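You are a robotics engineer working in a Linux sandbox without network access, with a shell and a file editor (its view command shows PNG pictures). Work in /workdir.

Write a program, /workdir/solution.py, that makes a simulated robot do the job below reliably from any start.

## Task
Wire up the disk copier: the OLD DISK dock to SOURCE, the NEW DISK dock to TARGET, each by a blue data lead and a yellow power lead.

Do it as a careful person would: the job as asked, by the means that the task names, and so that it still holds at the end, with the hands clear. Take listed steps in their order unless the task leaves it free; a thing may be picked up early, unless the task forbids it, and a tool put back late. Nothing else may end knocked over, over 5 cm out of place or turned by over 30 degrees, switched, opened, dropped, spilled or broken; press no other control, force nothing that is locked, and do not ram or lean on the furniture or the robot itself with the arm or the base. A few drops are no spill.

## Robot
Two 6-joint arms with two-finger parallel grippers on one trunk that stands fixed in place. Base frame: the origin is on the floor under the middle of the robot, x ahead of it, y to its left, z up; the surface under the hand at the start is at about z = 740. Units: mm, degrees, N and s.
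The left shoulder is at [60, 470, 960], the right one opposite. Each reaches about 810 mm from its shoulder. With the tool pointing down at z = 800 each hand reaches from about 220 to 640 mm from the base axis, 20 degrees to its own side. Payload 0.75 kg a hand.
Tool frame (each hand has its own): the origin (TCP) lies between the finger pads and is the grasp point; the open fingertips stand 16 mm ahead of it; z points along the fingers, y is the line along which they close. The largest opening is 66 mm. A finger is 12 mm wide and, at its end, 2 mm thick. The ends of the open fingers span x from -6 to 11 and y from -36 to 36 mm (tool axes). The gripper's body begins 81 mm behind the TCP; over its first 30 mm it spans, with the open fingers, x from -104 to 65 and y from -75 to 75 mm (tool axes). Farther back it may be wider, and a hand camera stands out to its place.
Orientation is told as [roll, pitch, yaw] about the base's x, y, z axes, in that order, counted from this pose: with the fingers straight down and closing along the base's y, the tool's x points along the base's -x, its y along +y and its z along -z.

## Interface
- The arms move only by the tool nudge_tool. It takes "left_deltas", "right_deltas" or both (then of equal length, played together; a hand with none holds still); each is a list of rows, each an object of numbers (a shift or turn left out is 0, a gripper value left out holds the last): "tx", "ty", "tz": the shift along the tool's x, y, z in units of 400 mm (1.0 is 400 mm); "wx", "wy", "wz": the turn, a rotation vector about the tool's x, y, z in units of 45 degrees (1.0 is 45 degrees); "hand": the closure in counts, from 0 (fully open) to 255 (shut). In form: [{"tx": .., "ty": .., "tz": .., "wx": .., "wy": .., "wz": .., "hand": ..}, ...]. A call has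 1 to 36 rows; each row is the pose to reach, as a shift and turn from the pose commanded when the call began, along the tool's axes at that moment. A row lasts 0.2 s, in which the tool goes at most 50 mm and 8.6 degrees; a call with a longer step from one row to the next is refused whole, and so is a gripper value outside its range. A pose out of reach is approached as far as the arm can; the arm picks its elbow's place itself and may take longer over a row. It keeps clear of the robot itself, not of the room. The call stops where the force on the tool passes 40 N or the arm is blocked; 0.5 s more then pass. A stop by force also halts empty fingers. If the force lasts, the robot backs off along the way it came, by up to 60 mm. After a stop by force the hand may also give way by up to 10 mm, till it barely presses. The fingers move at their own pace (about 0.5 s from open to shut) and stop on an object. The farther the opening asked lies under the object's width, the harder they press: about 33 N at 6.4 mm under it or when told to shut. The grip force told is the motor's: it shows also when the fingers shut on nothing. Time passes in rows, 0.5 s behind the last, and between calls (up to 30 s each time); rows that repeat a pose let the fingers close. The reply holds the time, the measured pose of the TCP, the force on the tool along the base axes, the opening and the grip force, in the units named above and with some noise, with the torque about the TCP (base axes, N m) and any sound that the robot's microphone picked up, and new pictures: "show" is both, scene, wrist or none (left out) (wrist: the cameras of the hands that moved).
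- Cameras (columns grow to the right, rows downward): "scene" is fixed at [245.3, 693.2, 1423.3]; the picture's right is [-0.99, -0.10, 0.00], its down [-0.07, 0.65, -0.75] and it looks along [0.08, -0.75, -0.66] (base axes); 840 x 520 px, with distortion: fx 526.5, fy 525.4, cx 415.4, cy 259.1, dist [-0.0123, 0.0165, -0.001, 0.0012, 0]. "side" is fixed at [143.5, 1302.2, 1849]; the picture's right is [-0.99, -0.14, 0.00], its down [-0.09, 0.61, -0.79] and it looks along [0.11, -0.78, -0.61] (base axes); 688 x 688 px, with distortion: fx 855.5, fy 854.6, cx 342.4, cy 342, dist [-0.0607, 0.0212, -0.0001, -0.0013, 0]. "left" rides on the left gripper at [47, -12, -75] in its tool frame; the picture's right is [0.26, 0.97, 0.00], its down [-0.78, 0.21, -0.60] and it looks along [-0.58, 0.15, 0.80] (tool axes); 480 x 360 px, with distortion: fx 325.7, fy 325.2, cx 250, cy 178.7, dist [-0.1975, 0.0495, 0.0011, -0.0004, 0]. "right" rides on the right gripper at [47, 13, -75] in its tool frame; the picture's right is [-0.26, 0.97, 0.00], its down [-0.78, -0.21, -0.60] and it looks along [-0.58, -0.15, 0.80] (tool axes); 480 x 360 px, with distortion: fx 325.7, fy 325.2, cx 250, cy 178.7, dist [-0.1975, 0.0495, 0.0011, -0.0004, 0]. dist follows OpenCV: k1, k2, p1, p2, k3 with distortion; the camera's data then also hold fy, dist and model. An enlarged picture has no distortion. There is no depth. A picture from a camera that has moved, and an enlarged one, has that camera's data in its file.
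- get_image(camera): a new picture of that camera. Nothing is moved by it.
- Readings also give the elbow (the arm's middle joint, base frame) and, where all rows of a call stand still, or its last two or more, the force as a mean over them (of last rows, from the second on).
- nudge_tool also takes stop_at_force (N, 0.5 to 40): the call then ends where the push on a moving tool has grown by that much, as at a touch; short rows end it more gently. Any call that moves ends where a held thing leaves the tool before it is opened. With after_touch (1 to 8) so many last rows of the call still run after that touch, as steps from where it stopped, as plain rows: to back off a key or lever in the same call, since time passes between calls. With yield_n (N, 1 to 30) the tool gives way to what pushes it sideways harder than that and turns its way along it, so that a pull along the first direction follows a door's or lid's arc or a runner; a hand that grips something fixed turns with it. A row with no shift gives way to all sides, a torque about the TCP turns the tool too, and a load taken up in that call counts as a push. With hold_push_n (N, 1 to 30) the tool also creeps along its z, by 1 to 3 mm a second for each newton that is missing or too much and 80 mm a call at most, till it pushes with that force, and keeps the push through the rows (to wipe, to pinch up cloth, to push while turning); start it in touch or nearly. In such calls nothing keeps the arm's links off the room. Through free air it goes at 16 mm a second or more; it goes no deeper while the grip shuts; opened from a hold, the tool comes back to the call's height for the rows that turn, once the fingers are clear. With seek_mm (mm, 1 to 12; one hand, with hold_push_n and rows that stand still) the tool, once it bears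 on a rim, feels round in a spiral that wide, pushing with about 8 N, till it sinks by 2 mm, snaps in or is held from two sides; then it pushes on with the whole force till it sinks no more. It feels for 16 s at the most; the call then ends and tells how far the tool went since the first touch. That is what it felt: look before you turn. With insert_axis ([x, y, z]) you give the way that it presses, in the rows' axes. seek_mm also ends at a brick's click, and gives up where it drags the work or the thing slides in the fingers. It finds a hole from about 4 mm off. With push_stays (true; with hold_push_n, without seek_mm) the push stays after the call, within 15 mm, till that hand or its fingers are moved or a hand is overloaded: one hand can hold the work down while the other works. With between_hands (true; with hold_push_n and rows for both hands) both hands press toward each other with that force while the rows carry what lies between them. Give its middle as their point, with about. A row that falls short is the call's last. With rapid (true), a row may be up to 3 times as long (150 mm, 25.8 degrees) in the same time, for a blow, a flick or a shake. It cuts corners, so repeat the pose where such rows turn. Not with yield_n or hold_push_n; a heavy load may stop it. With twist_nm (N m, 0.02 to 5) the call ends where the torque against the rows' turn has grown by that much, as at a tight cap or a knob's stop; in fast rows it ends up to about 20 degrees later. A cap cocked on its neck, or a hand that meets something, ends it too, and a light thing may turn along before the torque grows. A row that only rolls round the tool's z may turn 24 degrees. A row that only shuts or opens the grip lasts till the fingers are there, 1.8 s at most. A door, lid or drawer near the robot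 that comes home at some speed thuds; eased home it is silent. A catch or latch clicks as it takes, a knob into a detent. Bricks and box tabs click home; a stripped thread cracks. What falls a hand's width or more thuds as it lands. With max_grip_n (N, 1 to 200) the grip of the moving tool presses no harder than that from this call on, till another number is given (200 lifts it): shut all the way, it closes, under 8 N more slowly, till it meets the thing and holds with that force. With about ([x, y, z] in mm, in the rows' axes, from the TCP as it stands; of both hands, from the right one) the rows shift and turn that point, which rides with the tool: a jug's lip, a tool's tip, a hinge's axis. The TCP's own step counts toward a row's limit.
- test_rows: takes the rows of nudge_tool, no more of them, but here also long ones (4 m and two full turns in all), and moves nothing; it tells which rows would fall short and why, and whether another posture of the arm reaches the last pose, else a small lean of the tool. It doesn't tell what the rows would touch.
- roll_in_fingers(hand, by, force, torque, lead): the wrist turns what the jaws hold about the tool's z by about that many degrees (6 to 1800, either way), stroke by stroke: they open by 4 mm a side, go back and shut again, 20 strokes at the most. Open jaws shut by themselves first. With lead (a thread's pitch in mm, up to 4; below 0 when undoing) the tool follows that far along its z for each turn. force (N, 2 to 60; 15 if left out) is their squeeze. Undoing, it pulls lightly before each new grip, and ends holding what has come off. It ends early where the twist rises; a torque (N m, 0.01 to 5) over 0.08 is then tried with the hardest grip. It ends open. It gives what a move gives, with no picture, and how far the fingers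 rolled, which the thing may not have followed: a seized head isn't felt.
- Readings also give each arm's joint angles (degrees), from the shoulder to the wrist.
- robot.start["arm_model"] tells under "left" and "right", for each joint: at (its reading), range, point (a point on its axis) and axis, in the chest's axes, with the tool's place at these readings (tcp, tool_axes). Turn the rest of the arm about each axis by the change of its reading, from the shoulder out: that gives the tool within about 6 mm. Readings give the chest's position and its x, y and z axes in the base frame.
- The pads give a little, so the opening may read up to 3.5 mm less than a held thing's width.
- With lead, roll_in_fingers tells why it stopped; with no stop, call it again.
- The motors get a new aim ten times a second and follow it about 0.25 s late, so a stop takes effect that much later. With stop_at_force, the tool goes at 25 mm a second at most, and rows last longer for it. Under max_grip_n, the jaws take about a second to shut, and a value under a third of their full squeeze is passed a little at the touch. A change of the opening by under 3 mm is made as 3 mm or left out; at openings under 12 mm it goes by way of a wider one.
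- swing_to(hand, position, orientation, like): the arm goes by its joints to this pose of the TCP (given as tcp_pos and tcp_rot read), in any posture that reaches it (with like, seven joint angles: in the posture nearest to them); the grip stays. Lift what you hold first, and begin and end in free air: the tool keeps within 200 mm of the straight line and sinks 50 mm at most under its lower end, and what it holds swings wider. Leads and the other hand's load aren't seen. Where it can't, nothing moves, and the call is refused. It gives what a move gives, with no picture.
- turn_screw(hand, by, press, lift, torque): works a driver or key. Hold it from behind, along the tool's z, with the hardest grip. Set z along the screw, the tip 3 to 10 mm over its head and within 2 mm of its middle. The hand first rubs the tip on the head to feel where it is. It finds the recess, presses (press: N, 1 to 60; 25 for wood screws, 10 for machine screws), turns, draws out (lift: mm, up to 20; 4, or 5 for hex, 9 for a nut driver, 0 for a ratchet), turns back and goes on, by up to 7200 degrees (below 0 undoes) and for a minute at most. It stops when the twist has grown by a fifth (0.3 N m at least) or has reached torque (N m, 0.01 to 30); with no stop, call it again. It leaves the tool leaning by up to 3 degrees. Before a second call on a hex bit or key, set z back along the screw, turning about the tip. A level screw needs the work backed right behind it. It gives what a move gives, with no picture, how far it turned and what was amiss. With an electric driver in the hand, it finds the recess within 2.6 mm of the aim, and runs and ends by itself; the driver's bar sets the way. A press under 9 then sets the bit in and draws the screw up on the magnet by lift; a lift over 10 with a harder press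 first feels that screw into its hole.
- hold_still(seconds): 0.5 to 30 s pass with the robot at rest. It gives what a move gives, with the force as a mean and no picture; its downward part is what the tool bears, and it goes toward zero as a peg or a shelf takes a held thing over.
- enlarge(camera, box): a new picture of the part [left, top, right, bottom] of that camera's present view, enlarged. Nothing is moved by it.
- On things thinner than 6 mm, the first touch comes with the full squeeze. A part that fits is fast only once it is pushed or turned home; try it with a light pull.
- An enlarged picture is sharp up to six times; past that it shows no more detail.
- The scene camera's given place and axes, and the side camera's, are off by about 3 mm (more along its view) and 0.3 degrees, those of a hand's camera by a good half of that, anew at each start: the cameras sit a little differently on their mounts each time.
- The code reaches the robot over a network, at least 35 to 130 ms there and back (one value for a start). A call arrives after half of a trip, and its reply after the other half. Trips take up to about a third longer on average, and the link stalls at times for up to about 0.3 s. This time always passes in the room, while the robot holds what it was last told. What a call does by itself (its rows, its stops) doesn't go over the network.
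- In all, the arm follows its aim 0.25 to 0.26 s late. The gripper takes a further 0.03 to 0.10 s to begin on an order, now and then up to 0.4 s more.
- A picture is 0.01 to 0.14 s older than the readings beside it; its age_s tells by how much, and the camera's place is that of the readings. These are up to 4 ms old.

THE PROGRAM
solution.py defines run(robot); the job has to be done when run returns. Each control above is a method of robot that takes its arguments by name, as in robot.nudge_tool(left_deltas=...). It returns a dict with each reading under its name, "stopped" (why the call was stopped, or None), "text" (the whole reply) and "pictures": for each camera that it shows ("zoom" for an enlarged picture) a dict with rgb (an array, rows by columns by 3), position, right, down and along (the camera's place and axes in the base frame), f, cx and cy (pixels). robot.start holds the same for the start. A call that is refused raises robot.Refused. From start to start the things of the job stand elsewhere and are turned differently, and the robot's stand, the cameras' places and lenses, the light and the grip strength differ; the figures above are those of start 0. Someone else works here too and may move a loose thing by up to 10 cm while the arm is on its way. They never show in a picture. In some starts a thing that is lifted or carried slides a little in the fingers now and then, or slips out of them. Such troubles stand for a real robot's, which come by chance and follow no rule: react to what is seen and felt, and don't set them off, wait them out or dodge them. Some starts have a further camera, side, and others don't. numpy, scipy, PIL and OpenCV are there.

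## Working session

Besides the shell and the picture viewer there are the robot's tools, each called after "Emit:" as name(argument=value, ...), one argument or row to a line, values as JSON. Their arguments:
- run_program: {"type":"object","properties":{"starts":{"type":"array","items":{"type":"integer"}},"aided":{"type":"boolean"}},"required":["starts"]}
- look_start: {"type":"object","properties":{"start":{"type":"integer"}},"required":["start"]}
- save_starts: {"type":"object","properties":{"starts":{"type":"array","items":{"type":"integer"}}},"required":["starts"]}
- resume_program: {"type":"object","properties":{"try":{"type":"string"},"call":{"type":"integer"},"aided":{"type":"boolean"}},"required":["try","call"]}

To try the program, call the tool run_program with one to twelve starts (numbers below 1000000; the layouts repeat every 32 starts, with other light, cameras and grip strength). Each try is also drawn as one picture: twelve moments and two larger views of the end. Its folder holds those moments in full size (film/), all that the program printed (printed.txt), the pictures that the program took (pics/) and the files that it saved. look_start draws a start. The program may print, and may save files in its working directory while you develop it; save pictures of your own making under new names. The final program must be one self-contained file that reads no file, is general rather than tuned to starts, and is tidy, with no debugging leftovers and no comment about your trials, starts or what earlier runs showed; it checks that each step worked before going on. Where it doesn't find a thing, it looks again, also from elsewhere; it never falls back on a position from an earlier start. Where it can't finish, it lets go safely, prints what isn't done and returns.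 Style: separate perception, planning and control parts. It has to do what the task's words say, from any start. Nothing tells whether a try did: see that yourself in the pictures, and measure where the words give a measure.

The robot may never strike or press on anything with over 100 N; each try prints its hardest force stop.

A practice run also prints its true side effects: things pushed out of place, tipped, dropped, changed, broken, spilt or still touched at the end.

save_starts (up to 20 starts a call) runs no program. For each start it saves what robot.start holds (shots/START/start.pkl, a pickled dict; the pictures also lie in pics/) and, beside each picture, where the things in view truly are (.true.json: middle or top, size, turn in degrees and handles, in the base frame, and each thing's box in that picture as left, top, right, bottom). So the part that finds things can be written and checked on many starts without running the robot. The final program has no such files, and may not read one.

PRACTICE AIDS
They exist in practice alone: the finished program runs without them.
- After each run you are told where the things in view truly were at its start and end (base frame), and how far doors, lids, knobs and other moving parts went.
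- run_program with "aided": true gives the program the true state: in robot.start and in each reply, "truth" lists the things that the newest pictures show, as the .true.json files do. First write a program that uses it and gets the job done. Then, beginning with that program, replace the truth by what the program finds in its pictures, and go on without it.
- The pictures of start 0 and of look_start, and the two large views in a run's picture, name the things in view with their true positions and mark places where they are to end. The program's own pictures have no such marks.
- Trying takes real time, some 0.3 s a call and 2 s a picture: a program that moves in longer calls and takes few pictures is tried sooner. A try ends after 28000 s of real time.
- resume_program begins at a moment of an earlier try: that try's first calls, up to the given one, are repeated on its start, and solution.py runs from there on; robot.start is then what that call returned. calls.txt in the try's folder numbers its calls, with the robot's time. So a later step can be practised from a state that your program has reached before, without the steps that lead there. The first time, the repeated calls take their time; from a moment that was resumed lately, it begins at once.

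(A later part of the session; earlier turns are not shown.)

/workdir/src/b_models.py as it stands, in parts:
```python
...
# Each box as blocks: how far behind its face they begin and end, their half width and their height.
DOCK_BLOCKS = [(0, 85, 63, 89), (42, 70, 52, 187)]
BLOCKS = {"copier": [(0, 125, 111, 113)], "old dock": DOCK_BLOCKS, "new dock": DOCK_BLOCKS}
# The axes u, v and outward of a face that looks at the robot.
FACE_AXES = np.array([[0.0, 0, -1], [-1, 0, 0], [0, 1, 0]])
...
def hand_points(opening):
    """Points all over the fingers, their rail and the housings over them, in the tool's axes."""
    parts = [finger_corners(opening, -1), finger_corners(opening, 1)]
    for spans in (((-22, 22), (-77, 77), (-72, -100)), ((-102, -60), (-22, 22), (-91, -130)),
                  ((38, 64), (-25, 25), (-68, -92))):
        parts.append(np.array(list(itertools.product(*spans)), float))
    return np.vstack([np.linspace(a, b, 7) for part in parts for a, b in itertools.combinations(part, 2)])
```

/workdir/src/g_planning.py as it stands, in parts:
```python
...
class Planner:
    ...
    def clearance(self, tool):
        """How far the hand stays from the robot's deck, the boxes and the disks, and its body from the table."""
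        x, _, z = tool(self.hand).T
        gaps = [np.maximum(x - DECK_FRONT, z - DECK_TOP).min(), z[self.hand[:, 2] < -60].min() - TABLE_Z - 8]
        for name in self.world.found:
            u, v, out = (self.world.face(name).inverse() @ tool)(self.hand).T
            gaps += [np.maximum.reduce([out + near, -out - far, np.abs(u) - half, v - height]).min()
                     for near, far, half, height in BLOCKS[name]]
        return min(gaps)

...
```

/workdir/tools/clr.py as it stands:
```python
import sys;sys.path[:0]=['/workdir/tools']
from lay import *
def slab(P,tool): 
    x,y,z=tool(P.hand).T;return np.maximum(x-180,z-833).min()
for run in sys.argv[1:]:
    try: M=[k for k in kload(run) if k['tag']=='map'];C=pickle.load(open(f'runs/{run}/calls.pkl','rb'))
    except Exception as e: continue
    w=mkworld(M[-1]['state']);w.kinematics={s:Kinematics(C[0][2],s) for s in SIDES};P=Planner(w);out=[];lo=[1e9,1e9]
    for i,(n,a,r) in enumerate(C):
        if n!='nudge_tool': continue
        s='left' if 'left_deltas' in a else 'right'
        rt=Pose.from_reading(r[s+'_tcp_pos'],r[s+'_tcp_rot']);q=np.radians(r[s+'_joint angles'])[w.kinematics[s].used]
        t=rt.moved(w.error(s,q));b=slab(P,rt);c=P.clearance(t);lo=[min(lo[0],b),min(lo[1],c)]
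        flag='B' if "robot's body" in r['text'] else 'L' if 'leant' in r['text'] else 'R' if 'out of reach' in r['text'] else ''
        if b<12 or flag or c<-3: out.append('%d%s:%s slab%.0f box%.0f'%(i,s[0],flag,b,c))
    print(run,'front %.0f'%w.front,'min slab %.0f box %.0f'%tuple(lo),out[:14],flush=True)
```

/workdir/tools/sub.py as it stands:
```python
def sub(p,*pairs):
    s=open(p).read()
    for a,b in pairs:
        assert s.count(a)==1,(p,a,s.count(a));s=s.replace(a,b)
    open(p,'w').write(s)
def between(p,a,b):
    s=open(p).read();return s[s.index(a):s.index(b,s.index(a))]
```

```bash
cd /workdir && cat src/f_table.py
```

```text
# ======================================================================================
# Perception: the leads on the table
# ======================================================================================

def room_in_view(view, points):
    """How far points (in the camera's axes) show from the picture's edge and from the open fingers, in radians."""
    pixels, rays = view.pixels(points), points[..., :2] / np.maximum(points[..., 2:], 1e-3)
    room = np.minimum(pixels, [view.width - 1, view.height - 1] - pixels).min(axis=-1) / view.K[0, 0]
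    for sign in (-1, 1):
        corners = view.mount.inverse()(finger_corners(FULL_OPENING, sign))
        hull = cv2.convexHull((corners[:, :2] / corners[:, 2:]).astype(np.float32))[:, 0]
        normals = np.array([unit(side[::-1] * [1, -1]) for side in np.roll(hull, -1, axis=0) - hull])
        room = np.minimum(room, (rays @ normals.T - (hull * normals).sum(axis=1)).max(axis=-1) - 0.025)
    return room * (np.abs(rays).max(axis=-1) < 1.2)


class TableMap:
    """The table seen from one point and drawn from above, one pixel a mm: rows run along x, columns along y."""

    CORNER = np.array([140.0, -520.0])
    SHAPE = (430, 1040)
    LEVEL = TABLE_Z + 4

    def __init__(self, shots):
        self.eye = np.mean([camera.p for _, camera in shots], axis=0)
        grid = np.dstack([*np.indices(self.SHAPE), np.zeros(self.SHAPE)]) + [*self.CORNER, self.LEVEL]
        colours, weights = 0, 0
        for view, camera in shots:
            points = camera.inverse()(grid)
            weight = np.clip(room_in_view(view, points), 0, 0.3) ** 4
            colours = colours + view.sample(view.rgb.astype(np.float32), view.pixels(points), 0.0) * weight[..., None]
            weights = weights + weight
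        self.seen = weights > 1e-10
        self.rgb = (colours / np.maximum(weights, 1e-10)[..., None]).astype(np.float32)

    def cell(self, points):
        """Where points in space show in the map."""
        points = np.asarray(points, float)
        share = (self.eye[2] - self.LEVEL) / (self.eye[2] - points[..., 2:])
        return self.eye[:2] + (points[..., :2] - self.eye[:2]) * share - self.CORNER

    def place(self, cells, height):
        """The points at a height that show in these cells."""
        height = np.broadcast_to(height, np.shape(cells)[:-1])[..., None]
        share = (self.eye[2] - height) / (self.eye[2] - self.LEVEL)
        return np.concatenate([self.eye[:2] + (cells + self.CORNER - self.eye[:2]) * share, height], axis=-1)

    def tinted(self, kind):
        """How much more each cell has the colour of this kind of lead than the ground round it."""
        tints = np.maximum(tint(self.rgb, kind), -0.08) * self.seen
        return cv2.morphologyEx(tints.astype(np.float32), cv2.MORPH_TOPHAT, np.ones((35, 35), np.uint8))


def value_at(image, cells):
    return ndimage.map_coordinates(image, np.moveaxis(cells, -1, 0), order=1)


@dataclass(eq=False)
class Plug:
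    """A plug, the label of the socket that it is in, and the other end of its lead."""
    kind: str
    pose: Pose
    score: float = 1.3
    socket: str = None
    partner: "Plug" = None

    @property
    def heading(self):
        return np.arctan2(self.pose.R[1, 0], self.pose.R[0, 0])

    @property
    def tail(self):
        return self.pose(PLUGS[self.kind].tail)

    @property
    def roll(self):
        """How far it is rolled about its length from lying flat, either way up."""
        return wrapped(2 * np.arctan2(self.pose.R[2, 1], self.pose.R[2, 2])) / 2

    @property
    def on_edge(self):
        return self.kind == "data" and bool(abs(self.roll) > 60 * DEG)


def plug_template(shape, heading):
    """Weighs a plug's body and boot against the ground round them."""
    x, y = np.indices((65, 65)) - 32.0
    along, across = x * np.cos(heading) + y * np.sin(heading), np.abs(y * np.cos(heading) - x * np.sin(heading))
    end, side = shape.length / 2, shape.width / 2
    zones = [(1.0, 0, end - 0.5, 0, side - 0.5), (0.3, -end - 6, 5, 0, 2), (-0.3, end + 6, 3, 0, side),
             (-0.5, 0, end - 2, side + 6.5, 2.5), (-0.2, -end - 7, 3, 8.5, 2)]
    template = 0
    for weight, middle, half_length, offset, half_width in zones:
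        zone = np.clip(half_length + 0.5 - np.abs(along - middle), 0, 1)
        zone = zone * np.clip(half_width + 0.5 - np.abs(across - offset), 0, 1)
        template = template + weight * zone / zone.sum()
    return template.astype(np.float32)


def find_loose_plugs(table, kind, colour, covered, front):
    """The places that look like a plug lying before the boxes, best first; other leads may cover a part of it."""
    shape, headings = PLUGS[kind], np.arange(0, 360, 5) * DEG
    best, way = np.zeros(table.SHAPE, np.float32), np.zeros(table.SHAPE)
    for heading in headings:
        template = plug_template(shape, heading)
        score = sum(cv2.filter2D(image, -1, weights, borderType=cv2.BORDER_CONSTANT) for image, weights in
                    ((colour, template), (0.6 * covered * (1 - colour), np.maximum(template, 0))))
        way[score > best] = heading
        best = np.maximum(best, score)
    best[int(front - 5 - table.CORNER[0]):] = 0
    cells, plugs = np.dstack(np.indices(table.SHAPE)), []
    while len(plugs) < 6 and best.max() > 0.97:
        cell = np.unravel_index(np.argmax(best), best.shape)
        pose = Pose(turn(EZ * way[cell]), table.place(np.array(cell), TABLE_Z + shape.height / 2))
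        plugs.append(Plug(kind, pose, float(best[cell])))
        offsets = np.abs((cells - cell) @ pose.R[:2, :2] + [4, 0])
        best[(offsets[..., 0] < shape.length) & (offsets[..., 1] < shape.width * 0.8)] = 0
    return plugs


def follow_cord(table, support, start, ends):
    """The smoothest ways along the colour from one plug's tail to the others': their costs and their cells."""
    step, bends = 4.0, np.radians([-26, -16, -9, -4, 0, 4, 9, 16, 26])
    tails = table.cell([plug.tail for plug in ends])
    cells, headings, costs = table.cell([start.tail]), np.array([start.heading + np.pi]), np.zeros(1)
    trail, arrivals = [(cells, None)], {}
    for count in range(1, int(1.3 * CORD_LENGTH / step)):
        headings = (headings[:, None] + bends).ravel()
        cells = np.repeat(cells, len(bends), axis=0) + step * np.c_[np.cos(headings), np.sin(headings)]
        costs = (costs[:, None] + (bends / (11 * DEG)) ** 2).ravel() + 5 * (1 - value_at(support, cells))
        order = np.argsort(costs)
        states = np.floor(np.c_[cells / 1.5, wrapped(headings) / (7 * DEG)][order]) @ [1e6, 1e2, 1]
        kept = order[np.sort(np.unique(states, return_index=True)[1])[:1500]]
        cells, headings, costs = cells[kept], headings[kept], costs[kept]
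        trail.append((cells, kept // len(bends)))
        for plug, tail in zip(ends, tails):
            length = CORD_LENGTH + 18 * (bool(start.socket) + bool(plug.socket))
            mismatch = (max(0.0, abs(count * step - length) - 20) / 8) ** 2
            total = (costs + mismatch + ((cells - tail) ** 2).sum(axis=1) / 3 ** 2
                     + (wrapped(headings - plug.heading) / (14 * DEG)) ** 2)
            if total.min() < arrivals.get(plug, (np.inf,))[0]:
                arrivals[plug] = total.min(), count, np.argmin(total)
    ways = {}
    for plug, (cost, count, index) in arrivals.items():
        way = []
        for cells, parents in trail[count::-1]:
            way.append(cells[index])
            index = None if parents is None else parents[index]
        ways[plug] = cost, np.array(way[::-1])
    return ways


def cord_heights(start, end, count):
    """The heights of evenly spaced points of a cord: it hangs down from a plug that is in a socket."""
    run, lift = np.linspace(0, CORD_LENGTH, count), np.zeros(count)
    stretched = start.socket and end.socket and np.linalg.norm(start.tail - end.tail) > 200
    lowest = SOCKET_HEIGHT / 2 - 2 if stretched else 0.0
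    for plug, distance in ((start, run), (end, run[::-1])):
        if plug.socket:
            share = np.cos(np.minimum(distance / 170, 1) * np.pi / 2) ** 2
            lift = np.maximum(lift, lowest + (SOCKET_HEIGHT - 2 - lowest) * share)
    return TABLE_Z + 2 + lift


@dataclass
class Crossing:
    """Two leads, each named by its nearer plug, the point where they cross, and each one's way there."""
    plugs: list
    point: np.ndarray
    ways: list


class Layout:
    """All the plugs in a map of the table, paired by their cords, and the points that a finger might meet."""

    # The scores of what looks like a plug, and what it costs to leave it unexplained.
    UNPAIRED_COSTS = (0.97, 1.1, 1.3), (0, 50, 90)

    def __init__(self, table, world, earlier=None):
        self.table, self.plugs, self.cords, self.doubt = table, [], {}, {}
        # For each crossing, the nearer plug of the upper lead and that of the lower.
        self.overlaps = []
        self.tints = {kind: table.tinted(kind) for kind in PLUGS}
        for kind, own in self.tints.items():
            covered = np.clip((sum(self.tints.values()) - own - 0.06) / 0.16, 0, 1)
            solid = np.clip((own - 0.1) / 0.15, 0, 1)
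            faint = cv2.GaussianBlur(np.clip((own - 0.04) / 0.16, 0, 1) + 0.7 * covered, (0, 0), 1.2)
            plugs = self._seated_plugs(world, kind, np.minimum(solid + 0.55 * covered, 1))
            plugs += find_loose_plugs(table, kind, solid, covered, world.front)
            self._pair(kind, plugs, np.maximum(np.minimum(faint / 0.85, 1), 0.5 * ~table.seen), earlier)
        self.strays = self._strays(sum(self.tints.values()) > 0.25)

    def _seated_plugs(self, world, kind, colour):
        poses = {label: world.seat(label, kind) for link in LINKS for label in link}
        spine = np.linspace(-10, 6, 9)[:, None] * EX
        colour = ndimage.maximum_filter(colour, 7)
        return [Plug(kind, pose, socket=label) for label, pose in poses.items()
                if value_at(colour, self.table.cell(pose(spine))).mean() > 0.8]

    def _pair(self, kind, plugs, support, earlier):
        """Picks the two leads that explain the plugs best, and notes by how much they beat the next choice."""
        ways = {}
        for i, start in enumerate(plugs[:-1]):
            for end, way in follow_cord(self.table, support, start, plugs[i + 1:]).items():
                ways[start, end] = way
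        choices = []
        for pairs in itertools.chain(*(itertools.combinations(ways, count) for count in range(3))):
            ends = [plug for pair in pairs for plug in pair]
            if len(set(ends)) == len(ends):
                cost = sum(ways[pair][0] + self._surprise(pair, earlier) for pair in pairs)
                cost += sum(np.interp(plug.score, *self.UNPAIRED_COSTS) for plug in plugs if plug not in ends)
                choices.append((cost, pairs))
        choices.sort(key=lambda choice: choice[0])
        self.doubt[kind] = len(choices) > 1 and choices[1][0] - choices[0][0] < 12
        for start, end in choices[0][1]:
            start.partner, end.partner = end, start
            cells = ways[start, end][1]
            self.cords[start] = self.table.place(cells, cord_heights(start, end, len(cells)))
        self.plugs += [plug for plug in plugs if plug.partner or plug.socket or plug.score > 1.15]

    @staticmethod
    def _surprise(pair, earlier):
        """A cost for joining two plugs that lie where they lay before, when they were ends of different leads."""
        if earlier is None:
            return 0.0
        before = [next((old for old in earlier.plugs if old.kind == plug.kind
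                        and np.linalg.norm(old.pose.p - plug.pose.p) < 15), None) for plug in pair]
        known = [old for old in before if old is not None and old.partner is not None]
        return 0.0 if len(known) == 2 and known[0].partner is known[1] else 6.0 * len(known)

    def plus(self, plugs, cords=()):
        """This layout with further plugs and cords."""
        other = copy.copy(self)
        other.plugs, other.cords = self.plugs + plugs, {**self.cords, **dict(cords)}
        return other

    def cord_from(self, plug):
        """The points of a plug's cord, beginning at its tail."""
        return self.cords[plug] if plug in self.cords else self.cords[plug.partner][::-1]

    def leads(self, kind):
        """The leads of a kind, from left to right, each as its left and its right plug."""
        pairs = [sorted((plug, plug.partner), key=lambda end: -end.pose.p[1])
                 for plug in self.cords if plug.kind == kind]
        return sorted(pairs, key=lambda pair: -sum(end.pose.p[1] for end in pair))

    def wired(self):
        """The links and kinds whose two sockets are joined by one lead."""
        return {(link, kind) for link in LINKS for kind in PLUGS for lead in self.leads(kind)
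                if {plug.socket for plug in lead} == set(link)}

    def within_loop(self, point, link):
        """Whether a point lies between the boxes and a lead that hangs between the sockets of another link."""
        loops = (np.vstack([plug.pose(EX * 40), cord, plug.partner.pose(EX * 40)]) for plug, cord in self.cords.items()
                 if not {plug.socket, plug.partner.socket} & {None, *link})
        return any(cv2.pointPolygonTest(np.float32(loop[:, :2]), point[:2].tolist(), False) > 0 for loop in loops)

    def crossings(self):
        """Where two leads cross that are both still unplugged."""
        lines = {plug: np.vstack([np.linspace(plug.pose(EX * 12), plug.tail, 10), cord,
                                  np.linspace(plug.partner.tail, plug.partner.pose(EX * 12), 10)])
                 for plug, cord in self.cords.items() if not plug.socket and not plug.partner.socket}
        for plugs in itertools.combinations(lines, 2):
            first, second = (lines[plug] for plug in plugs)
            gaps = np.linalg.norm(first[:, None, :2] - second[:, :2], axis=2)
            i, j = np.unravel_index(np.argmin(gaps), gaps.shape)
            if gaps[i, j] < 3.5:
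                ends = [plug if 2 * k < len(lines[plug]) else plug.partner for plug, k in zip(plugs, (i, j))]
                yield Crossing(ends, (first[i] + second[j]) / 2,
                               [unit(line[:k + 5][-1] - line[max(k - 4, 0)]) for line, k in ((first, i), (second, j))])

    def first_shows_whole(self, crossing):
        """At a crossing of two colours: whether the first lead is the one that has no gap there."""
        least = []
        for plug, way in zip(crossing.plugs, crossing.ways):
            along, across = np.arange(-9, 10)[:, None, None] * way, np.arange(-3, 4)[:, None] * np.cross(EZ, way)
            tints = value_at(self.tints[plug.kind], self.table.cell(crossing.point + along + across))
            least.append(tints.max(axis=1).min())
        return least[0] > least[1]

    def _strays(self, coloured):
        """Coloured points that belong to no known plug or cord."""
        known = np.zeros(self.table.SHAPE, np.uint8)
        lines = [(cord, 13) for cord in self.cords.values()]
        lines += [(plug.pose([PLUGS[plug.kind].tail, EX * 12]), 29) for plug in self.plugs]
        for points, width in lines:
            cv2.polylines(known, [np.int32(self.table.cell(points)[:, ::-1])], False, 1, width)
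        cells = 2.0 * np.argwhere((coloured & (known == 0))[::2, ::2])
        return self.table.place(cells, TABLE_Z + 2)

    def obstacles(self, target, own_cord=True):
        """Balls round all else that lies about: x, y, z, radius, and how firmly each stands in the way."""
        parts = [(self.strays, 2.0, 0.35)]
        for plug, cord in self.cords.items():
            if target in (plug, plug.partner):
                cord = cord[np.linalg.norm(cord - target.tail, axis=1) > 25] if own_cord else cord[:0]
            cells, lift = self.table.cell(cord), cord[:, 2] - TABLE_Z - 2
            near_socket = (lift / SOCKET_HEIGHT) ** 6
            parts += [(self.table.place(cells, TABLE_Z + 2 + lift * share), 2.5, 0.35) for share in (0.7, 1.25)]
            parts.append((cord, 2.5, 0.35 + 1.5 * near_socket))
        for plug in self.plugs:
            if plug is not target:
                shape, firmness = PLUGS[plug.kind], 3.0 if plug.socket else 1.0
                body = [(x, y * (shape.width / 2 - 5), 0) for x in np.linspace(-10, 10, 5) for y in (-1, 1)]
                ends = np.outer([-22, -17, 17, 21], EX)
                parts += [(plug.pose(body), 5.5, firmness), (plug.pose(ends), 4.0, firmness)]
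        return np.vstack([np.transpose(np.broadcast_arrays(*points.T, *rest)) for points, *rest in parts])
```

```bash
cd /workdir && python3 - <<'E'
import sys;sys.path[:0]=['tools']
from sub import sub
sub('src/b_models.py',
('''DOCK_BLOCKS = [(0, 85, 63, 89), (42, 70, 52, 187)]
BLOCKS = {"copier": [(0, 125, 111, 113)], "old dock": DOCK_BLOCKS, "new dock": DOCK_BLOCKS}
''','''DOCK_BLOCKS, WALL_BLOCK = [(0, 85, 63, 89), (42, 70, 52, 187)], (190, 400, 900, 900)
BLOCKS = {"copier": [(0, 125, 111, 113), WALL_BLOCK], "old dock": DOCK_BLOCKS, "new dock": DOCK_BLOCKS}
'''),
('''    """Points all over the fingers, their rail and the housings over them, in the tool's axes."""''',
 '''    """Points all over the fingers, their rail, the housings over them and the wrist, in the tool's axes."""'''),
('''                  ((38, 64), (-25, 25), (-68, -92))):''','''                  ((38, 64), (-25, 25), (-68, -92)), ((-25, 25), (-25, 25), (-130, -225))):'''))
sub('src/g_planning.py',
('''        """How far the hand stays from the robot's deck, the boxes and the disks, and its body from the table."""''',
 '''        """How far the hand stays from the robot's deck, the boxes and the wall, and its body from the table."""'''))
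E
awk 'length>120{print FILENAME": "FNR}' src/*.py; python3 tools/clr.py 036_start80024 036_start200008 036_start200004 035_start110015; time python3 tools/replan2.py 036_start80024:4,5,6 035_start110015:0,1,2
```

```text
036_start80024 front 452 min slab 7 box -7 ['148r: slab7 box6', '327l: slab190 box-7']
036_start200008 front 456 min slab 12 box 3 ['52l: slab12 box10']
036_start200004 front 507 min slab 46 box 4 []
035_start110015 front 500 min slab 26 box -0 []
start80024 4 old 2.29 p 391 -260 N CORD | new 2.3 p[391, -260]>N @[357, -236] CORD g0.8 1s
start80024 5 old 1.34 p 351 -232 N  | new 1.3 p[351, -232]>N g1.3 1s
start80024 6 old 3.35 p 389 280 S move | new 3.3 p[389, 280]>S @[372, 125] g0.0 2s
start110015 0 old 2.3 d 391 -27 T  | new 2.3 d[391, -27]>T g0.0 2s
start110015 1 old 1.5 d 393 -31 T  | new 1.5 d[393, -31]>T g0.0 2s
start110015 2 old 0.07 d 438 -141 N  | new 0.1 d[438, -141]>N g0.0 1s
real	0m59.719s
user	0m58.950s
sys	0m0.537s
```

```bash
cd /workdir && mkdir -p bak/src037 && cp src/*.py bak/src037/ && cat src/*.py > solution.py && cp solution.py bak/final037.py && python3 -c "import ast;ast.parse(open('solution.py').read())" && grep -n -i -E "open\(|pickle|debug|truth|TODO|run [0-9]|start [0-9]" solution.py; wc -l solution.py
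```

```text
2376 solution.py
```

Emit:
run_program(
  starts=[300024,300019,300027,300022,300031,300011,300015,300018,300020,300021,300030,300005],
)

```text
start 300024: the program ran to its end; ended at 747 s after 500 calls; force stops 0; side effects: none; picture: runs/037_start300024/film.png
truly, at the start (base frame, mm): blue data lead middle [245.0, 169.0, 743.0]; blue data plug middle [365.0, 183.0, 745.0], turned -113.0 degrees; blue data plug middle [318.0, 73.0, 745.0], turned -113.0 degrees; blue data lead middle [245.0, -75.0, 743.0]; blue data plug middle [323.0, 17.0, 745.0], turned -70.0 degrees; blue data plug middle [364.0, -96.0, 745.0], turned -70.0 degrees; yellow power lead middle [317.0, 367.0, 743.0]; yellow power plug middle [436.0, 388.0, 745.0], turned -110.0 degrees; yellow power plug middle [395.0, 275.0, 745.0], turned -110.0 degrees; yellow power lead middle [267.0, -273.0, 743.0]; yellow power plug middle [327.0, -168.0, 745.0], turned -59.0 degrees; yellow power plug middle [388.0, -272.0, 745.0], turned -59.0 degrees; cover screw middle [320.0, 565.0, 752.0], turned -90.0 degrees; blue screw stand middle [320.0, 610.0, 745.0], turned -90.0 degrees
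truly, at the end (base frame, mm): blue data lead middle [358.0, 189.0, 773.0]; blue data plug middle [444.0, 310.0, 792.0], turned -90.0 degrees; blue data plug middle [444.0, 68.0, 792.0], turned -91.0 degrees; blue data lead middle [358.0, -109.0, 772.0]; blue data plug middle [444.0, 11.0, 792.0], turned -88.0 degrees; blue data plug middle [444.0, -230.0, 792.0], turned -91.0 degrees; yellow power lead middle [345.0, 191.0, 767.0]; yellow power plug middle [445.0, 260.0, 792.0], turned -90.0 degrees; yellow power plug middle [445.0, 120.0, 792.0], turned -90.0 degrees; yellow power lead middle [344.0, -110.0, 770.0]; yellow power plug middle [444.0, -40.0, 792.0], turned -90.0 degrees; yellow power plug middle [445.0, -180.0, 792.0], turned -90.0 degrees; blue screw stand middle [320.0, 610.0, 745.0], turned -90.0 degrees; vented base cover middle [160.0, 575.0, 747.0], turned -90.0 degrees; electric cross screwdriver middle [379.0, 800.0, 899.0], turned -90.0 degrees; way bar (green end pushed in: it drives in; red: o middle [374.0, 800.0, 848.0], slid to 5.0 (shut -5.0, open 5.0)
truly, parts that move: way bar (green end pushed in: it drives in; red: o slides from -5 (shut) to 5 (open) mm: 5 at the start, 5 to 5 on the way, 5 at the end; electric cross screwdriver shaft turns from 0 (shut) to 360 (open) degrees: 0 at the start, 0 to 0 on the way, 0 at the end
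All four leads are plugged in.

start 300019: the program ran to its end; ended at 924 s after 594 calls; force stops 0; side effects: none; picture: runs/037_start300019/film.png
truly, at the start (base frame, mm): blue data lead middle [302.0, 107.0, 743.0]; blue data plug middle [421.0, 115.0, 745.0], turned -118.0 degrees; blue data plug middle [371.0, 8.0, 745.0], turned -116.0 degrees; blue data lead middle [339.0, -158.0, 744.0]; blue data plug middle [391.0, -49.0, 745.0], turned -55.0 degrees; blue data plug middle [460.0, -147.0, 745.0], turned -55.0 degrees; yellow power lead middle [325.0, 79.0, 745.0]; yellow power plug middle [401.0, 173.0, 746.0], turned -71.0 degrees; yellow power plug middle [445.0, 58.0, 745.0], turned -68.0 degrees; yellow power lead middle [308.0, -200.0, 743.0]; yellow power plug middle [382.0, -105.0, 745.0], turned -64.0 degrees; yellow power plug middle [428.0, -215.0, 745.0], turned -67.0 degrees
truly, at the end (base frame, mm): blue data lead middle [411.0, 138.0, 776.0]; blue data plug middle [494.0, 260.0, 792.0], turned -88.0 degrees; blue data plug middle [494.0, 19.0, 793.0], turned -92.0 degrees; blue data lead middle [407.0, -160.0, 774.0]; blue data plug middle [494.0, -39.0, 792.0], turned -87.0 degrees; blue data plug middle [494.0, -280.0, 792.0], turned -92.0 degrees; yellow power lead middle [396.0, 145.0, 764.0]; yellow power plug middle [494.0, 210.0, 792.0], turned -91.0 degrees; yellow power plug middle [495.0, 70.0, 792.0], turned -90.0 degrees; yellow power lead middle [396.0, -162.0, 764.0]; yellow power plug middle [495.0, -90.0, 792.0], turned -90.0 degrees; yellow power plug middle [495.0, -230.0, 792.0], turned -90.0 degrees; cover screw middle [370.0, 515.0, 752.0], turned -90.0 degrees; cover screw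 middle [370.0, 545.0, 752.0], turned -90.0 degrees; vented base cover middle [210.0, 525.0, 747.0], turned -90.0 degrees; cover screw middle [370.0, 575.0, 752.0], turned -90.0 degrees
All four leads are plugged in.

start 300027: the program ran to its end; ended at 751 s after 513 calls; force stops 0; side effects: none; picture: runs/037_start300027/film.png
truly, at the start (base frame, mm): blue data lead middle [280.0, 41.0, 744.0]; blue data plug middle [406.0, 45.0, 745.0], turned -116.0 degrees; blue data plug middle [339.0, -63.0, 745.0], turned -118.0 degrees; blue data lead middle [318.0, -67.0, 743.0]; blue data plug middle [432.0, -29.0, 745.0], turned -103.0 degrees; blue data plug middle [408.0, -147.0, 745.0], turned -101.0 degrees; yellow power lead middle [312.0, 253.0, 743.0]; yellow power plug middle [398.0, 338.0, 745.0], turned -75.0 degrees; yellow power plug middle [429.0, 222.0, 745.0], turned -75.0 degrees; yellow power lead middle [309.0, -314.0, 743.0]; yellow power plug middle [399.0, -233.0, 745.0], turned -78.0 degrees; yellow power plug middle [424.0, -351.0, 745.0], turned -78.0 degrees
truly, at the end (base frame, mm): blue data lead middle [408.0, 139.0, 775.0]; blue data plug middle [494.0, 260.0, 793.0], turned -90.0 degrees; blue data plug middle [494.0, 18.0, 792.0], turned -91.0 degrees; blue data lead middle [408.0, -157.0, 774.0]; blue data plug middle [494.0, -38.0, 793.0], turned -89.0 degrees; blue data plug middle [494.0, -279.0, 792.0], turned -92.0 degrees; yellow power lead middle [395.0, 141.0, 768.0]; yellow power plug middle [495.0, 210.0, 792.0], turned -90.0 degrees; yellow power plug middle [495.0, 70.0, 792.0], turned -90.0 degrees; yellow power lead middle [395.0, -160.0, 767.0]; yellow power plug middle [494.0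, -90.0, 792.0], turned -89.0 degrees; yellow power plug middle [495.0, -230.0, 792.0], turned -90.0 degrees; cover screw middle [370.0, 545.0, 752.0], turned -90.0 degrees; vented base cover middle [210.0, 525.0, 747.0], turned -90.0 degrees; blue screw stand middle [370.0, 560.0, 745.0], turned -90.0 degrees; electric cross screwdriver middle [429.0, 750.0, 899.0], turned -90.0 degrees
truly, parts that move: electric cross screwdriver shaft turns from 0 (shut) to 360 (open) degrees: 0 at the start, 0 to 0 on the way, 0 at the end
All four leads are plugged in.

start 300022: the program ran to its end; ended at 727 s after 499 calls; force stops 0; side effects: none; picture: runs/037_start300022/film.png
truly, at the start (base frame, mm): blue data lead middle [292.0, 92.0, 743.0]; blue data plug middle [397.0, 153.0, 745.0], turned -89.0 degrees; blue data plug middle [398.0, 33.0, 745.0], turned -89.0 degrees; blue data lead middle [326.0, -105.0, 743.0]; blue data plug middle [422.0, -31.0, 745.0], turned -82.0 degrees; blue data plug middle [438.0, -150.0, 745.0], turned -82.0 degrees; yellow power lead middle [302.0, 287.0, 743.0]; yellow power plug middle [422.0, 303.0, 745.0], turned -112.0 degrees; yellow power plug middle [377.0, 191.0, 745.0], turned -112.0 degrees; yellow power lead middle [304.0, -289.0, 743.0]; yellow power plug middle [387.0, -200.0, 745.0], turned -73.0 degrees; yellow power plug middle [422.0, -315.0, 745.0], turned -73.0 degrees
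truly, at the end (base frame, mm): blue data lead middle [408.0, 140.0, 773.0]; blue data plug middle [494.0, 260.0, 792.0], turned -89.0 degrees; blue data plug middle [494.0, 18.0, 792.0], turned -91.0 degrees; blue data lead middle [408.0, -159.0, 774.0]; blue data plug middle [494.0, -39.0, 792.0], turned -89.0 degrees; blue data plug middle [494.0, -280.0, 792.0], turned -90.0 degrees; yellow power lead middle [394.0, 138.0, 770.0]; yellow power plug middle [495.0, 210.0, 793.0], turned -90.0 degrees; yellow power plug middle [494.0, 70.0, 792.0], turned -90.0 degrees; yellow power lead middle [395.0, -161.0, 767.0]; yellow power plug middle [495.0, -90.0, 792.0], turned -90.0 degrees; yellow power plug middle [495.0, -230.0, 792.0], turned -90.0 degrees; vented base cover middle [210.0, 525.0, 747.0], turned -90.0 degrees; blue screw stand middle [370.0, 560.0, 745.0], turned -90.0 degrees; electric cross screwdriver middle [429.0, 750.0, 899.0], turned -90.0 degrees; way bar (green end pushed in: it drives in; red: o middle [424.0, 750.0, 848.0], slid to 5.0 (shut -5.0, open 5.0)
truly, parts that move: way bar (green end pushed in: it drives in; red: o slides from -5 (shut) to 5 (open) mm: 5 at the start, 5 to 5 on the way, 5 at the end; electric cross screwdriver shaft turns from 0 (shut) to 360 (open) degrees: 0 at the start, 0 to 0 on the way, 0 at the end
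All four leads are plugged in.

start 300031: the program ran to its end; ended at 671 s after 477 calls; force stops 0; side effects: none; picture: runs/037_start300031/film.png
truly, at the start (base frame, mm): blue data lead middle [321.0, 64.0, 743.0]; blue data plug middle [414.0, 142.0, 745.0], turned -80.0 degrees; blue data plug middle [435.0, 23.0, 745.0], turned -80.0 degrees; blue data lead middle [411.0, -130.0, 746.0]; blue data plug middle [396.0, -39.0, 745.0], turned -68.0 degrees; blue data plug middle [441.0, -150.0, 745.0], turned -68.0 degrees; yellow power lead middle [378.0, 278.0, 743.0]; yellow power plug middle [483.0, 339.0, 745.0], turned -89.0 degrees; yellow power plug middle [484.0, 219.0, 745.0], turned -89.0 degrees; yellow power lead middle [250.0, -98.0, 742.0]; yellow power plug middle [371.0, -86.0, 745.0], turned -114.0 degrees; yellow power plug middle [321.0, -196.0, 745.0], turned -114.0 degrees
truly, at the end (base frame, mm): blue data lead middle [408.0, 139.0, 774.0]; blue data plug middle [494.0, 260.0, 792.0], turned -90.0 degrees; blue data plug middle [494.0, 18.0, 792.0], turned -91.0 degrees; blue data lead middle [465.0, -170.0, 782.0]; blue data plug middle [494.0, -39.0, 792.0], turned -89.0 degrees; blue data plug middle [494.0, -280.0, 792.0], turned -91.0 degrees; yellow power lead middle [395.0, 142.0, 767.0]; yellow power plug middle [495.0, 210.0, 792.0], turned -90.0 degrees; yellow power plug middle [495.0, 70.0, 792.0], turned -90.0 degrees; yellow power lead middle [395.0, -160.0, 766.0]; yellow power plug middle [494.0, -90.0, 791.0], turned -90.0 degrees; yellow power plug middle [495.0, -230.0, 792.0], turned -90.0 degrees; vented base cover middle [210.0, 525.0, 747.0], turned -90.0 degrees; blue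 screw stand middle [370.0, 560.0, 745.0], turned -90.0 degrees; electric cross screwdriver middle [429.0, 750.0, 899.0], turned -90.0 degrees; way bar (green end pushed in: it drives in; red: o middle [424.0, 750.0, 848.0], slid to 5.0 (shut -5.0, open 5.0)
truly, parts that move: way bar (green end pushed in: it drives in; red: o slides from -5 (shut) to 5 (open) mm: 5 at the start, 5 to 5 on the way, 5 at the end
All four leads are plugged in.

start 300011: the program ran to its end; ended at 662 s after 471 calls; force stops 0; side effects: none; picture: runs/037_start300011/film.png
truly, at the start (base frame, mm): blue data lead middle [295.0, 120.0, 743.0]; blue data plug middle [414.0, 138.0, 745.0], turned -111.0 degrees; blue data plug middle [371.0, 26.0, 745.0], turned -111.0 degrees; blue data lead middle [307.0, -83.0, 743.0]; blue data plug middle [409.0, -20.0, 745.0], turned -88.0 degrees; blue data plug middle [413.0, -140.0, 745.0], turned -88.0 degrees; yellow power lead middle [354.0, 198.0, 743.0]; yellow power plug middle [417.0, 261.0, 745.0], turned -56.0 degrees; yellow power plug middle [484.0, 161.0, 745.0], turned -56.0 degrees; yellow power lead middle [296.0, -271.0, 743.0]; yellow power plug middle [397.0, -204.0, 745.0], turned -87.0 degrees; yellow power plug middle [404.0, -324.0, 745.0], turned -87.0 degrees
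truly, at the end (base frame, mm): blue data lead middle [407.0, 139.0, 777.0]; blue data plug middle [494.0, 260.0, 793.0], turned -90.0 degrees; blue data plug middle [494.0, 18.0, 792.0], turned -91.0 degrees; blue data lead middle [408.0, -159.0, 774.0]; blue data plug middle [494.0, -38.0, 792.0], turned -89.0 degrees; blue data plug middle [494.0, -280.0, 792.0], turned -90.0 degrees; yellow power lead middle [408.0, 177.0, 772.0]; yellow power plug middle [495.0, 210.0, 792.0], turned -90.0 degrees; yellow power plug middle [494.0, 70.0, 792.0], turned -90.0 degrees; yellow power lead middle [395.0, -161.0, 767.0]; yellow power plug middle [495.0, -90.0, 792.0], turned -90.0 degrees; yellow power plug middle [495.0, -230.0, 791.0], turned -90.0 degrees; vented base cover middle [210.0, 525.0, 747.0], turned -90.0 degrees; blue screw stand middle [370.0, 560.0, 745.0], turned -90.0 degrees; electric cross screwdriver middle [429.0, 750.0, 899.0], turned -90.0 degrees; way bar (green end pushed in: it drives in; red: o middle [424.0, 750.0, 848.0], slid to 5.0 (shut -5.0, open 5.0)
truly, parts that move: way bar (green end pushed in: it drives in; red: o slides from -5 (shut) to 5 (open) mm: 5 at the start, 5 to 5 on the way, 5 at the end
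All four leads are plugged in.

start 300015: the program ran to its end; ended at 674 s after 491 calls; force stops 0; side effects: none; picture: runs/037_start300015/film.png
truly, at the start (base frame, mm): blue data lead middle [357.0, 88.0, 743.0]; blue data plug middle [463.0, 146.0, 745.0], turned -91.0 degrees; blue data plug middle [461.0, 26.0, 745.0], turned -91.0 degrees; blue data lead middle [326.0, -143.0, 743.0]; blue data plug middle [405.0, -51.0, 745.0], turned -70.0 degrees; blue data plug middle [445.0, -164.0, 745.0], turned -70.0 degrees; yellow power lead middle [265.0, 193.0, 742.0]; yellow power plug middle [328.0, 296.0, 745.0], turned -61.0 degrees; yellow power plug middle [386.0, 191.0, 745.0], turned -61.0 degrees; yellow power lead middle [374.0, -348.0, 743.0]; yellow power plug middle [424.0, -238.0, 745.0], turned -54.0 degrees; yellow power plug middle [494.0, -336.0, 745.0], turned -54.0 degrees
truly, at the end (base frame, mm): blue data lead middle [408.0, 139.0, 775.0]; blue data plug middle [494.0, 260.0, 793.0], turned -90.0 degrees; blue data plug middle [494.0, 18.0, 792.0], turned -91.0 degrees; blue data lead middle [408.0, -159.0, 774.0]; blue data plug middle [494.0, -38.0, 792.0], turned -90.0 degrees; blue data plug middle [494.0, -280.0, 793.0], turned -90.0 degrees; yellow power lead middle [395.0, 140.0, 767.0]; yellow power plug middle [495.0, 210.0, 792.0], turned -90.0 degrees; yellow power plug middle [495.0, 70.0, 792.0], turned -90.0 degrees; yellow power lead middle [395.0, -161.0, 767.0]; yellow power plug middle [495.0, -90.0, 792.0], turned -90.0 degrees; yellow power plug middle [494.0, -230.0, 792.0], turned -90.0 degrees; vented base cover middle [210.0, 525.0, 747.0], turned -90.0 degrees; blue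 screw stand middle [370.0, 560.0, 745.0], turned -90.0 degrees
All four leads are plugged in.

start 300018: the program ran to its end; ended at 628 s after 443 calls; force stops 0; side effects: none; picture: runs/037_start300018/film.png
truly, at the start (base frame, mm): blue data lead middle [321.0, 117.0, 743.0]; blue data plug middle [441.0, 120.0, 745.0], turned -115.0 degrees; blue data plug middle [385.0, 15.0, 745.0], turned -118.0 degrees; blue data lead middle [322.0, -137.0, 743.0]; blue data plug middle [406.0, -50.0, 745.0], turned -74.0 degrees; blue data plug middle [439.0, -165.0, 745.0], turned -74.0 degrees; yellow power lead middle [295.0, 229.0, 744.0]; yellow power plug middle [388.0, 308.0, 745.0], turned -74.0 degrees; yellow power plug middle [409.0, 198.0, 745.0], turned -79.0 degrees; yellow power lead middle [267.0, -207.0, 744.0]; yellow power plug middle [341.0, -111.0, 746.0], turned -67.0 degrees; yellow power plug middle [387.0, -222.0, 745.0], turned -67.0 degrees
truly, at the end (base frame, mm): blue data lead middle [409.0, 139.0, 773.0]; blue data plug middle [494.0, 260.0, 793.0], turned -90.0 degrees; blue data plug middle [494.0, 18.0, 792.0], turned -91.0 degrees; blue data lead middle [408.0, -159.0, 773.0]; blue data plug middle [494.0, -39.0, 792.0], turned -89.0 degrees; blue data plug middle [494.0, -280.0, 792.0], turned -90.0 degrees; yellow power lead middle [396.0, 141.0, 766.0]; yellow power plug middle [495.0, 210.0, 792.0], turned -90.0 degrees; yellow power plug middle [495.0, 70.0, 792.0], turned -90.0 degrees; yellow power lead middle [395.0, -161.0, 767.0]; yellow power plug middle [495.0, -90.0, 792.0], turned -90.0 degrees; yellow power plug middle [495.0, -230.0, 792.0], turned -90.0 degrees; vented base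 cover middle [210.0, 525.0, 747.0], turned -90.0 degrees; blue screw stand middle [370.0, 560.0, 745.0], turned -90.0 degrees; electric cross screwdriver middle [429.0, 750.0, 899.0], turned -90.0 degrees; way bar (green end pushed in: it drives in; red: o middle [424.0, 750.0, 848.0], slid to 5.0 (shut -5.0, open 5.0)
truly, parts that move: way bar (green end pushed in: it drives in; red: o slides from -5 (shut) to 5 (open) mm: 5 at the start, 5 to 5 on the way, 5 at the end
All four leads are plugged in.

start 300020: the program ran to its end; ended at 666 s after 468 calls; force stops 1, the hardest at 40 N; side effects: none; picture: runs/037_start300020/film.png
truly, at the start (base frame, mm): blue data lead middle [303.0, 91.0, 744.0]; blue data plug middle [415.0, 137.0, 745.0], turned -96.0 degrees; blue data plug middle [399.0, 19.0, 745.0], turned -98.0 degrees; blue data lead middle [314.0, -57.0, 743.0]; blue data plug middle [429.0, -20.0, 745.0], turned -102.0 degrees; blue data plug middle [404.0, -138.0, 745.0], turned -102.0 degrees; yellow power lead middle [340.0, 198.0, 743.0]; yellow power plug middle [403.0, 302.0, 745.0], turned -62.0 degrees; yellow power plug middle [460.0, 197.0, 745.0], turned -59.0 degrees; yellow power lead middle [347.0, -193.0, 743.0]; yellow power plug middle [467.0, -206.0, 745.0], turned -126.0 degrees; yellow power plug middle [397.0, -303.0, 745.0], turned -126.0 degrees
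truly, at the end (base frame, mm): blue data lead middle [408.0, 138.0, 774.0]; blue data plug middle [494.0, 260.0, 792.0], turned -90.0 degrees; blue data plug middle [494.0, 18.0, 792.0], turned -89.0 degrees; blue data lead middle [407.0, -160.0, 775.0]; blue data plug middle [494.0, -39.0, 792.0], turned -88.0 degrees; blue data plug middle [494.0, -280.0, 793.0], turned -90.0 degrees; yellow power lead middle [395.0, 139.0, 767.0]; yellow power plug middle [495.0, 210.0, 792.0], turned -90.0 degrees; yellow power plug middle [495.0, 70.0, 792.0], turned -90.0 degrees; yellow power lead middle [395.0, -161.0, 768.0]; yellow power plug middle [495.0, -90.0, 792.0], turned -90.0 degrees; yellow power plug middle [494.0, -230.0, 792.0], turned -90.0 degrees; cover screw middle [370.0, 515.0, 752.0], turned -90.0 degrees; cover screw middle [370.0, 545.0, 752.0], turned -90.0 degrees; vented base cover middle [210.0, 525.0, 747.0], turned -90.0 degrees; blue screw stand middle [370.0, 560.0, 745.0], turned -90.0 degrees
All four leads are plugged in.

start 300021: the program ran to its end; ended at 621 s after 450 calls; force stops 0; side effects: none; picture: runs/037_start300021/film.png
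truly, at the start (base frame, mm): blue data lead middle [347.0, 45.0, 743.0]; blue data plug middle [439.0, 124.0, 745.0], turned -79.0 degrees; blue data plug middle [461.0, 6.0, 745.0], turned -79.0 degrees; blue data lead middle [304.0, -78.0, 743.0]; blue data plug middle [420.0, -47.0, 745.0], turned -105.0 degrees; blue data plug middle [390.0, -163.0, 745.0], turned -105.0 degrees; yellow power lead middle [344.0, 304.0, 743.0]; yellow power plug middle [459.0, 339.0, 745.0], turned -103.0 degrees; yellow power plug middle [433.0, 222.0, 745.0], turned -103.0 degrees; yellow power lead middle [288.0, -209.0, 743.0]; yellow power plug middle [353.0, -106.0, 746.0], turned -63.0 degrees; yellow power plug middle [409.0, -213.0, 745.0], turned -62.0 degrees
truly, at the end (base frame, mm): blue data lead middle [408.0, 139.0, 775.0]; blue data plug middle [494.0, 260.0, 793.0], turned -90.0 degrees; blue data plug middle [494.0, 18.0, 792.0], turned -91.0 degrees; blue data lead middle [408.0, -159.0, 776.0]; blue data plug middle [494.0, -39.0, 792.0], turned -89.0 degrees; blue data plug middle [494.0, -280.0, 793.0], turned -90.0 degrees; yellow power lead middle [395.0, 141.0, 768.0]; yellow power plug middle [495.0, 210.0, 792.0], turned -90.0 degrees; yellow power plug middle [495.0, 70.0, 792.0], turned -90.0 degrees; yellow power lead middle [395.0, -161.0, 769.0]; yellow power plug middle [495.0, -90.0, 792.0], turned -90.0 degrees; yellow power plug middle [495.0, -230.0, 792.0], turned -90.0 degrees; vented base cover middle [210.0, 525.0, 747.0], turned -90.0 degrees; blue screw stand middle [370.0, 560.0, 745.0], turned -90.0 degrees; electric cross screwdriver middle [429.0, 750.0, 899.0], turned -90.0 degrees; way bar (green end pushed in: it drives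 in; red: o middle [424.0, 750.0, 848.0], slid to 5.0 (shut -5.0, open 5.0)
truly, parts that move: electric cross screwdriver shaft turns from 0 (shut) to 360 (open) degrees: 0 at the start, 0 to 0 on the way, 0 at the end; way bar (green end pushed in: it drives in; red: o slides from -5 (shut) to 5 (open) mm: 5 at the start, 5 to 5 on the way, 5 at the end
All four leads are plugged in.

start 300030: the program ran to its end; ended at 742 s after 518 calls; force stops 0; side effects: none; picture: runs/037_start300030/film.png
truly, at the start (base frame, mm): blue data lead middle [332.0, -80.0, 743.0]; blue data plug middle [401.0, 19.0, 745.0], turned -65.0 degrees; blue data plug middle [452.0, -89.0, 745.0], turned -65.0 degrees; blue data lead middle [353.0, -77.0, 744.0]; blue data plug middle [465.0, -32.0, 745.0], turned -98.0 degrees; blue data plug middle [448.0, -155.0, 745.0], turned -101.0 degrees; yellow power lead middle [321.0, 189.0, 743.0]; yellow power plug middle [442.0, 180.0, 745.0], turned -124.0 degrees; yellow power plug middle [375.0, 81.0, 745.0], turned -124.0 degrees; yellow power lead middle [255.0, -160.0, 742.0]; yellow power plug middle [351.0, -86.0, 746.0], turned -83.0 degrees; yellow power plug middle [367.0, -207.0, 745.0], turned -83.0 degrees; cover screw middle [370.0, 515.0, 752.0], turned -90.0 degrees
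truly, at the end (base frame, mm): blue data lead middle [408.0, 140.0, 776.0]; blue data plug middle [494.0, 260.0, 793.0], turned -90.0 degrees; blue data plug middle [494.0, 18.0, 792.0], turned -91.0 degrees; blue data lead middle [408.0, -159.0, 774.0]; blue data plug middle [494.0, -38.0, 792.0], turned -89.0 degrees; blue data plug middle [494.0, -280.0, 792.0], turned -90.0 degrees; yellow power lead middle [395.0, 140.0, 766.0]; yellow power plug middle [495.0, 210.0, 792.0], turned -90.0 degrees; yellow power plug middle [495.0, 70.0, 792.0], turned -90.0 degrees; yellow power lead middle [395.0, -160.0, 767.0]; yellow power plug middle [495.0, -90.0, 792.0], turned -90.0 degrees; yellow power plug middle [494.0, -230.0, 792.0], turned -90.0 degrees; vented base cover middle [210.0, 525.0, 747.0], turned -90.0 degrees; blue screw stand middle [370.0, 560.0, 745.0], turned -90.0 degrees; tool block middle [430.0, 750.0, 775.0], turned -90.0 degrees
truly, parts that move: way bar (green end pushed in: it drives in; red: o slides from -5 (shut) to 5 (open) mm: 5 at the start, 5 to 5 on the way, 5 at the end
All four leads are plugged in.

start 300005: the program ran to its end; ended at 646 s after 450 calls; force stops 0; side effects: none; picture: runs/037_start300005/film.png
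truly, at the start (base frame, mm): blue data lead middle [300.0, 68.0, 743.0]; blue data plug middle [390.0, 149.0, 745.0], turned -78.0 degrees; blue data plug middle [416.0, 32.0, 745.0], turned -78.0 degrees; blue data lead middle [321.0, -98.0, 743.0]; blue data plug middle [406.0, -12.0, 745.0], turned -74.0 degrees; blue data plug middle [438.0, -128.0, 745.0], turned -74.0 degrees; yellow power lead middle [310.0, 242.0, 743.0]; yellow power plug middle [408.0, 313.0, 745.0], turned -84.0 degrees; yellow power plug middle [421.0, 194.0, 745.0], turned -84.0 degrees; yellow power lead middle [343.0, -239.0, 743.0]; yellow power plug middle [452.0, -186.0, 745.0], turned -94.0 degrees; yellow power plug middle [445.0, -305.0, 745.0], turned -94.0 degrees
truly, at the end (base frame, mm): blue data lead middle [408.0, 139.0, 775.0]; blue data plug middle [494.0, 260.0, 792.0], turned -90.0 degrees; blue data plug middle [494.0, 18.0, 792.0], turned -91.0 degrees; blue data lead middle [408.0, -159.0, 774.0]; blue data plug middle [494.0, -39.0, 792.0], turned -89.0 degrees; blue data plug middle [494.0, -280.0, 792.0], turned -90.0 degrees; yellow power lead middle [395.0, 141.0, 768.0]; yellow power plug middle [494.0, 210.0, 792.0], turned -90.0 degrees; yellow power plug middle [495.0, 70.0, 792.0], turned -90.0 degrees; yellow power lead middle [395.0, -161.0, 768.0]; yellow power plug middle [495.0, -90.0, 792.0], turned -90.0 degrees; yellow power plug middle [495.0, -230.0, 792.0], turned -90.0 degrees; cover screw middle [370.0, 515.0, 752.0], turned -90.0 degrees; cover screw middle [370.0, 545.0, 752.0], turned -90.0 degrees; vented base cover middle [210.0, 525.0, 747.0], turned -90.0 degrees; cover screw middle [370.0, 575.0, 752.0], turned -90.0 degrees
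All four leads are plugged in.
```

```bash
cd /workdir; ls runs/037_start300031/film | tr '\n' ' '; cat runs/037_start300020/printed.txt; grep -n -i -E "stop|force" runs/037_start300020/calls.txt | head; python3 - <<'E'
from PIL import Image
ims=[Image.open(f'/workdir/runs/037_start{s}/film.png').crop((0,600,640,1000)) for s in (300031,300011,300019,300020)]
o=Image.new('RGB',(1280,800))
for i,m in enumerate(ims): o.paste(m,(640*(i%2),400*(i//2)))
o.save('/workdir/v.png')
E
```

```text
00_0s.png 01_24s.png 02_51s.png 03_81s.png 04_116s.png 05_155s.png 06_215s.png 07_276s.png 08_351s.png 09_440s.png 10_558s.png 11_671s.png All four leads are plugged in.
```

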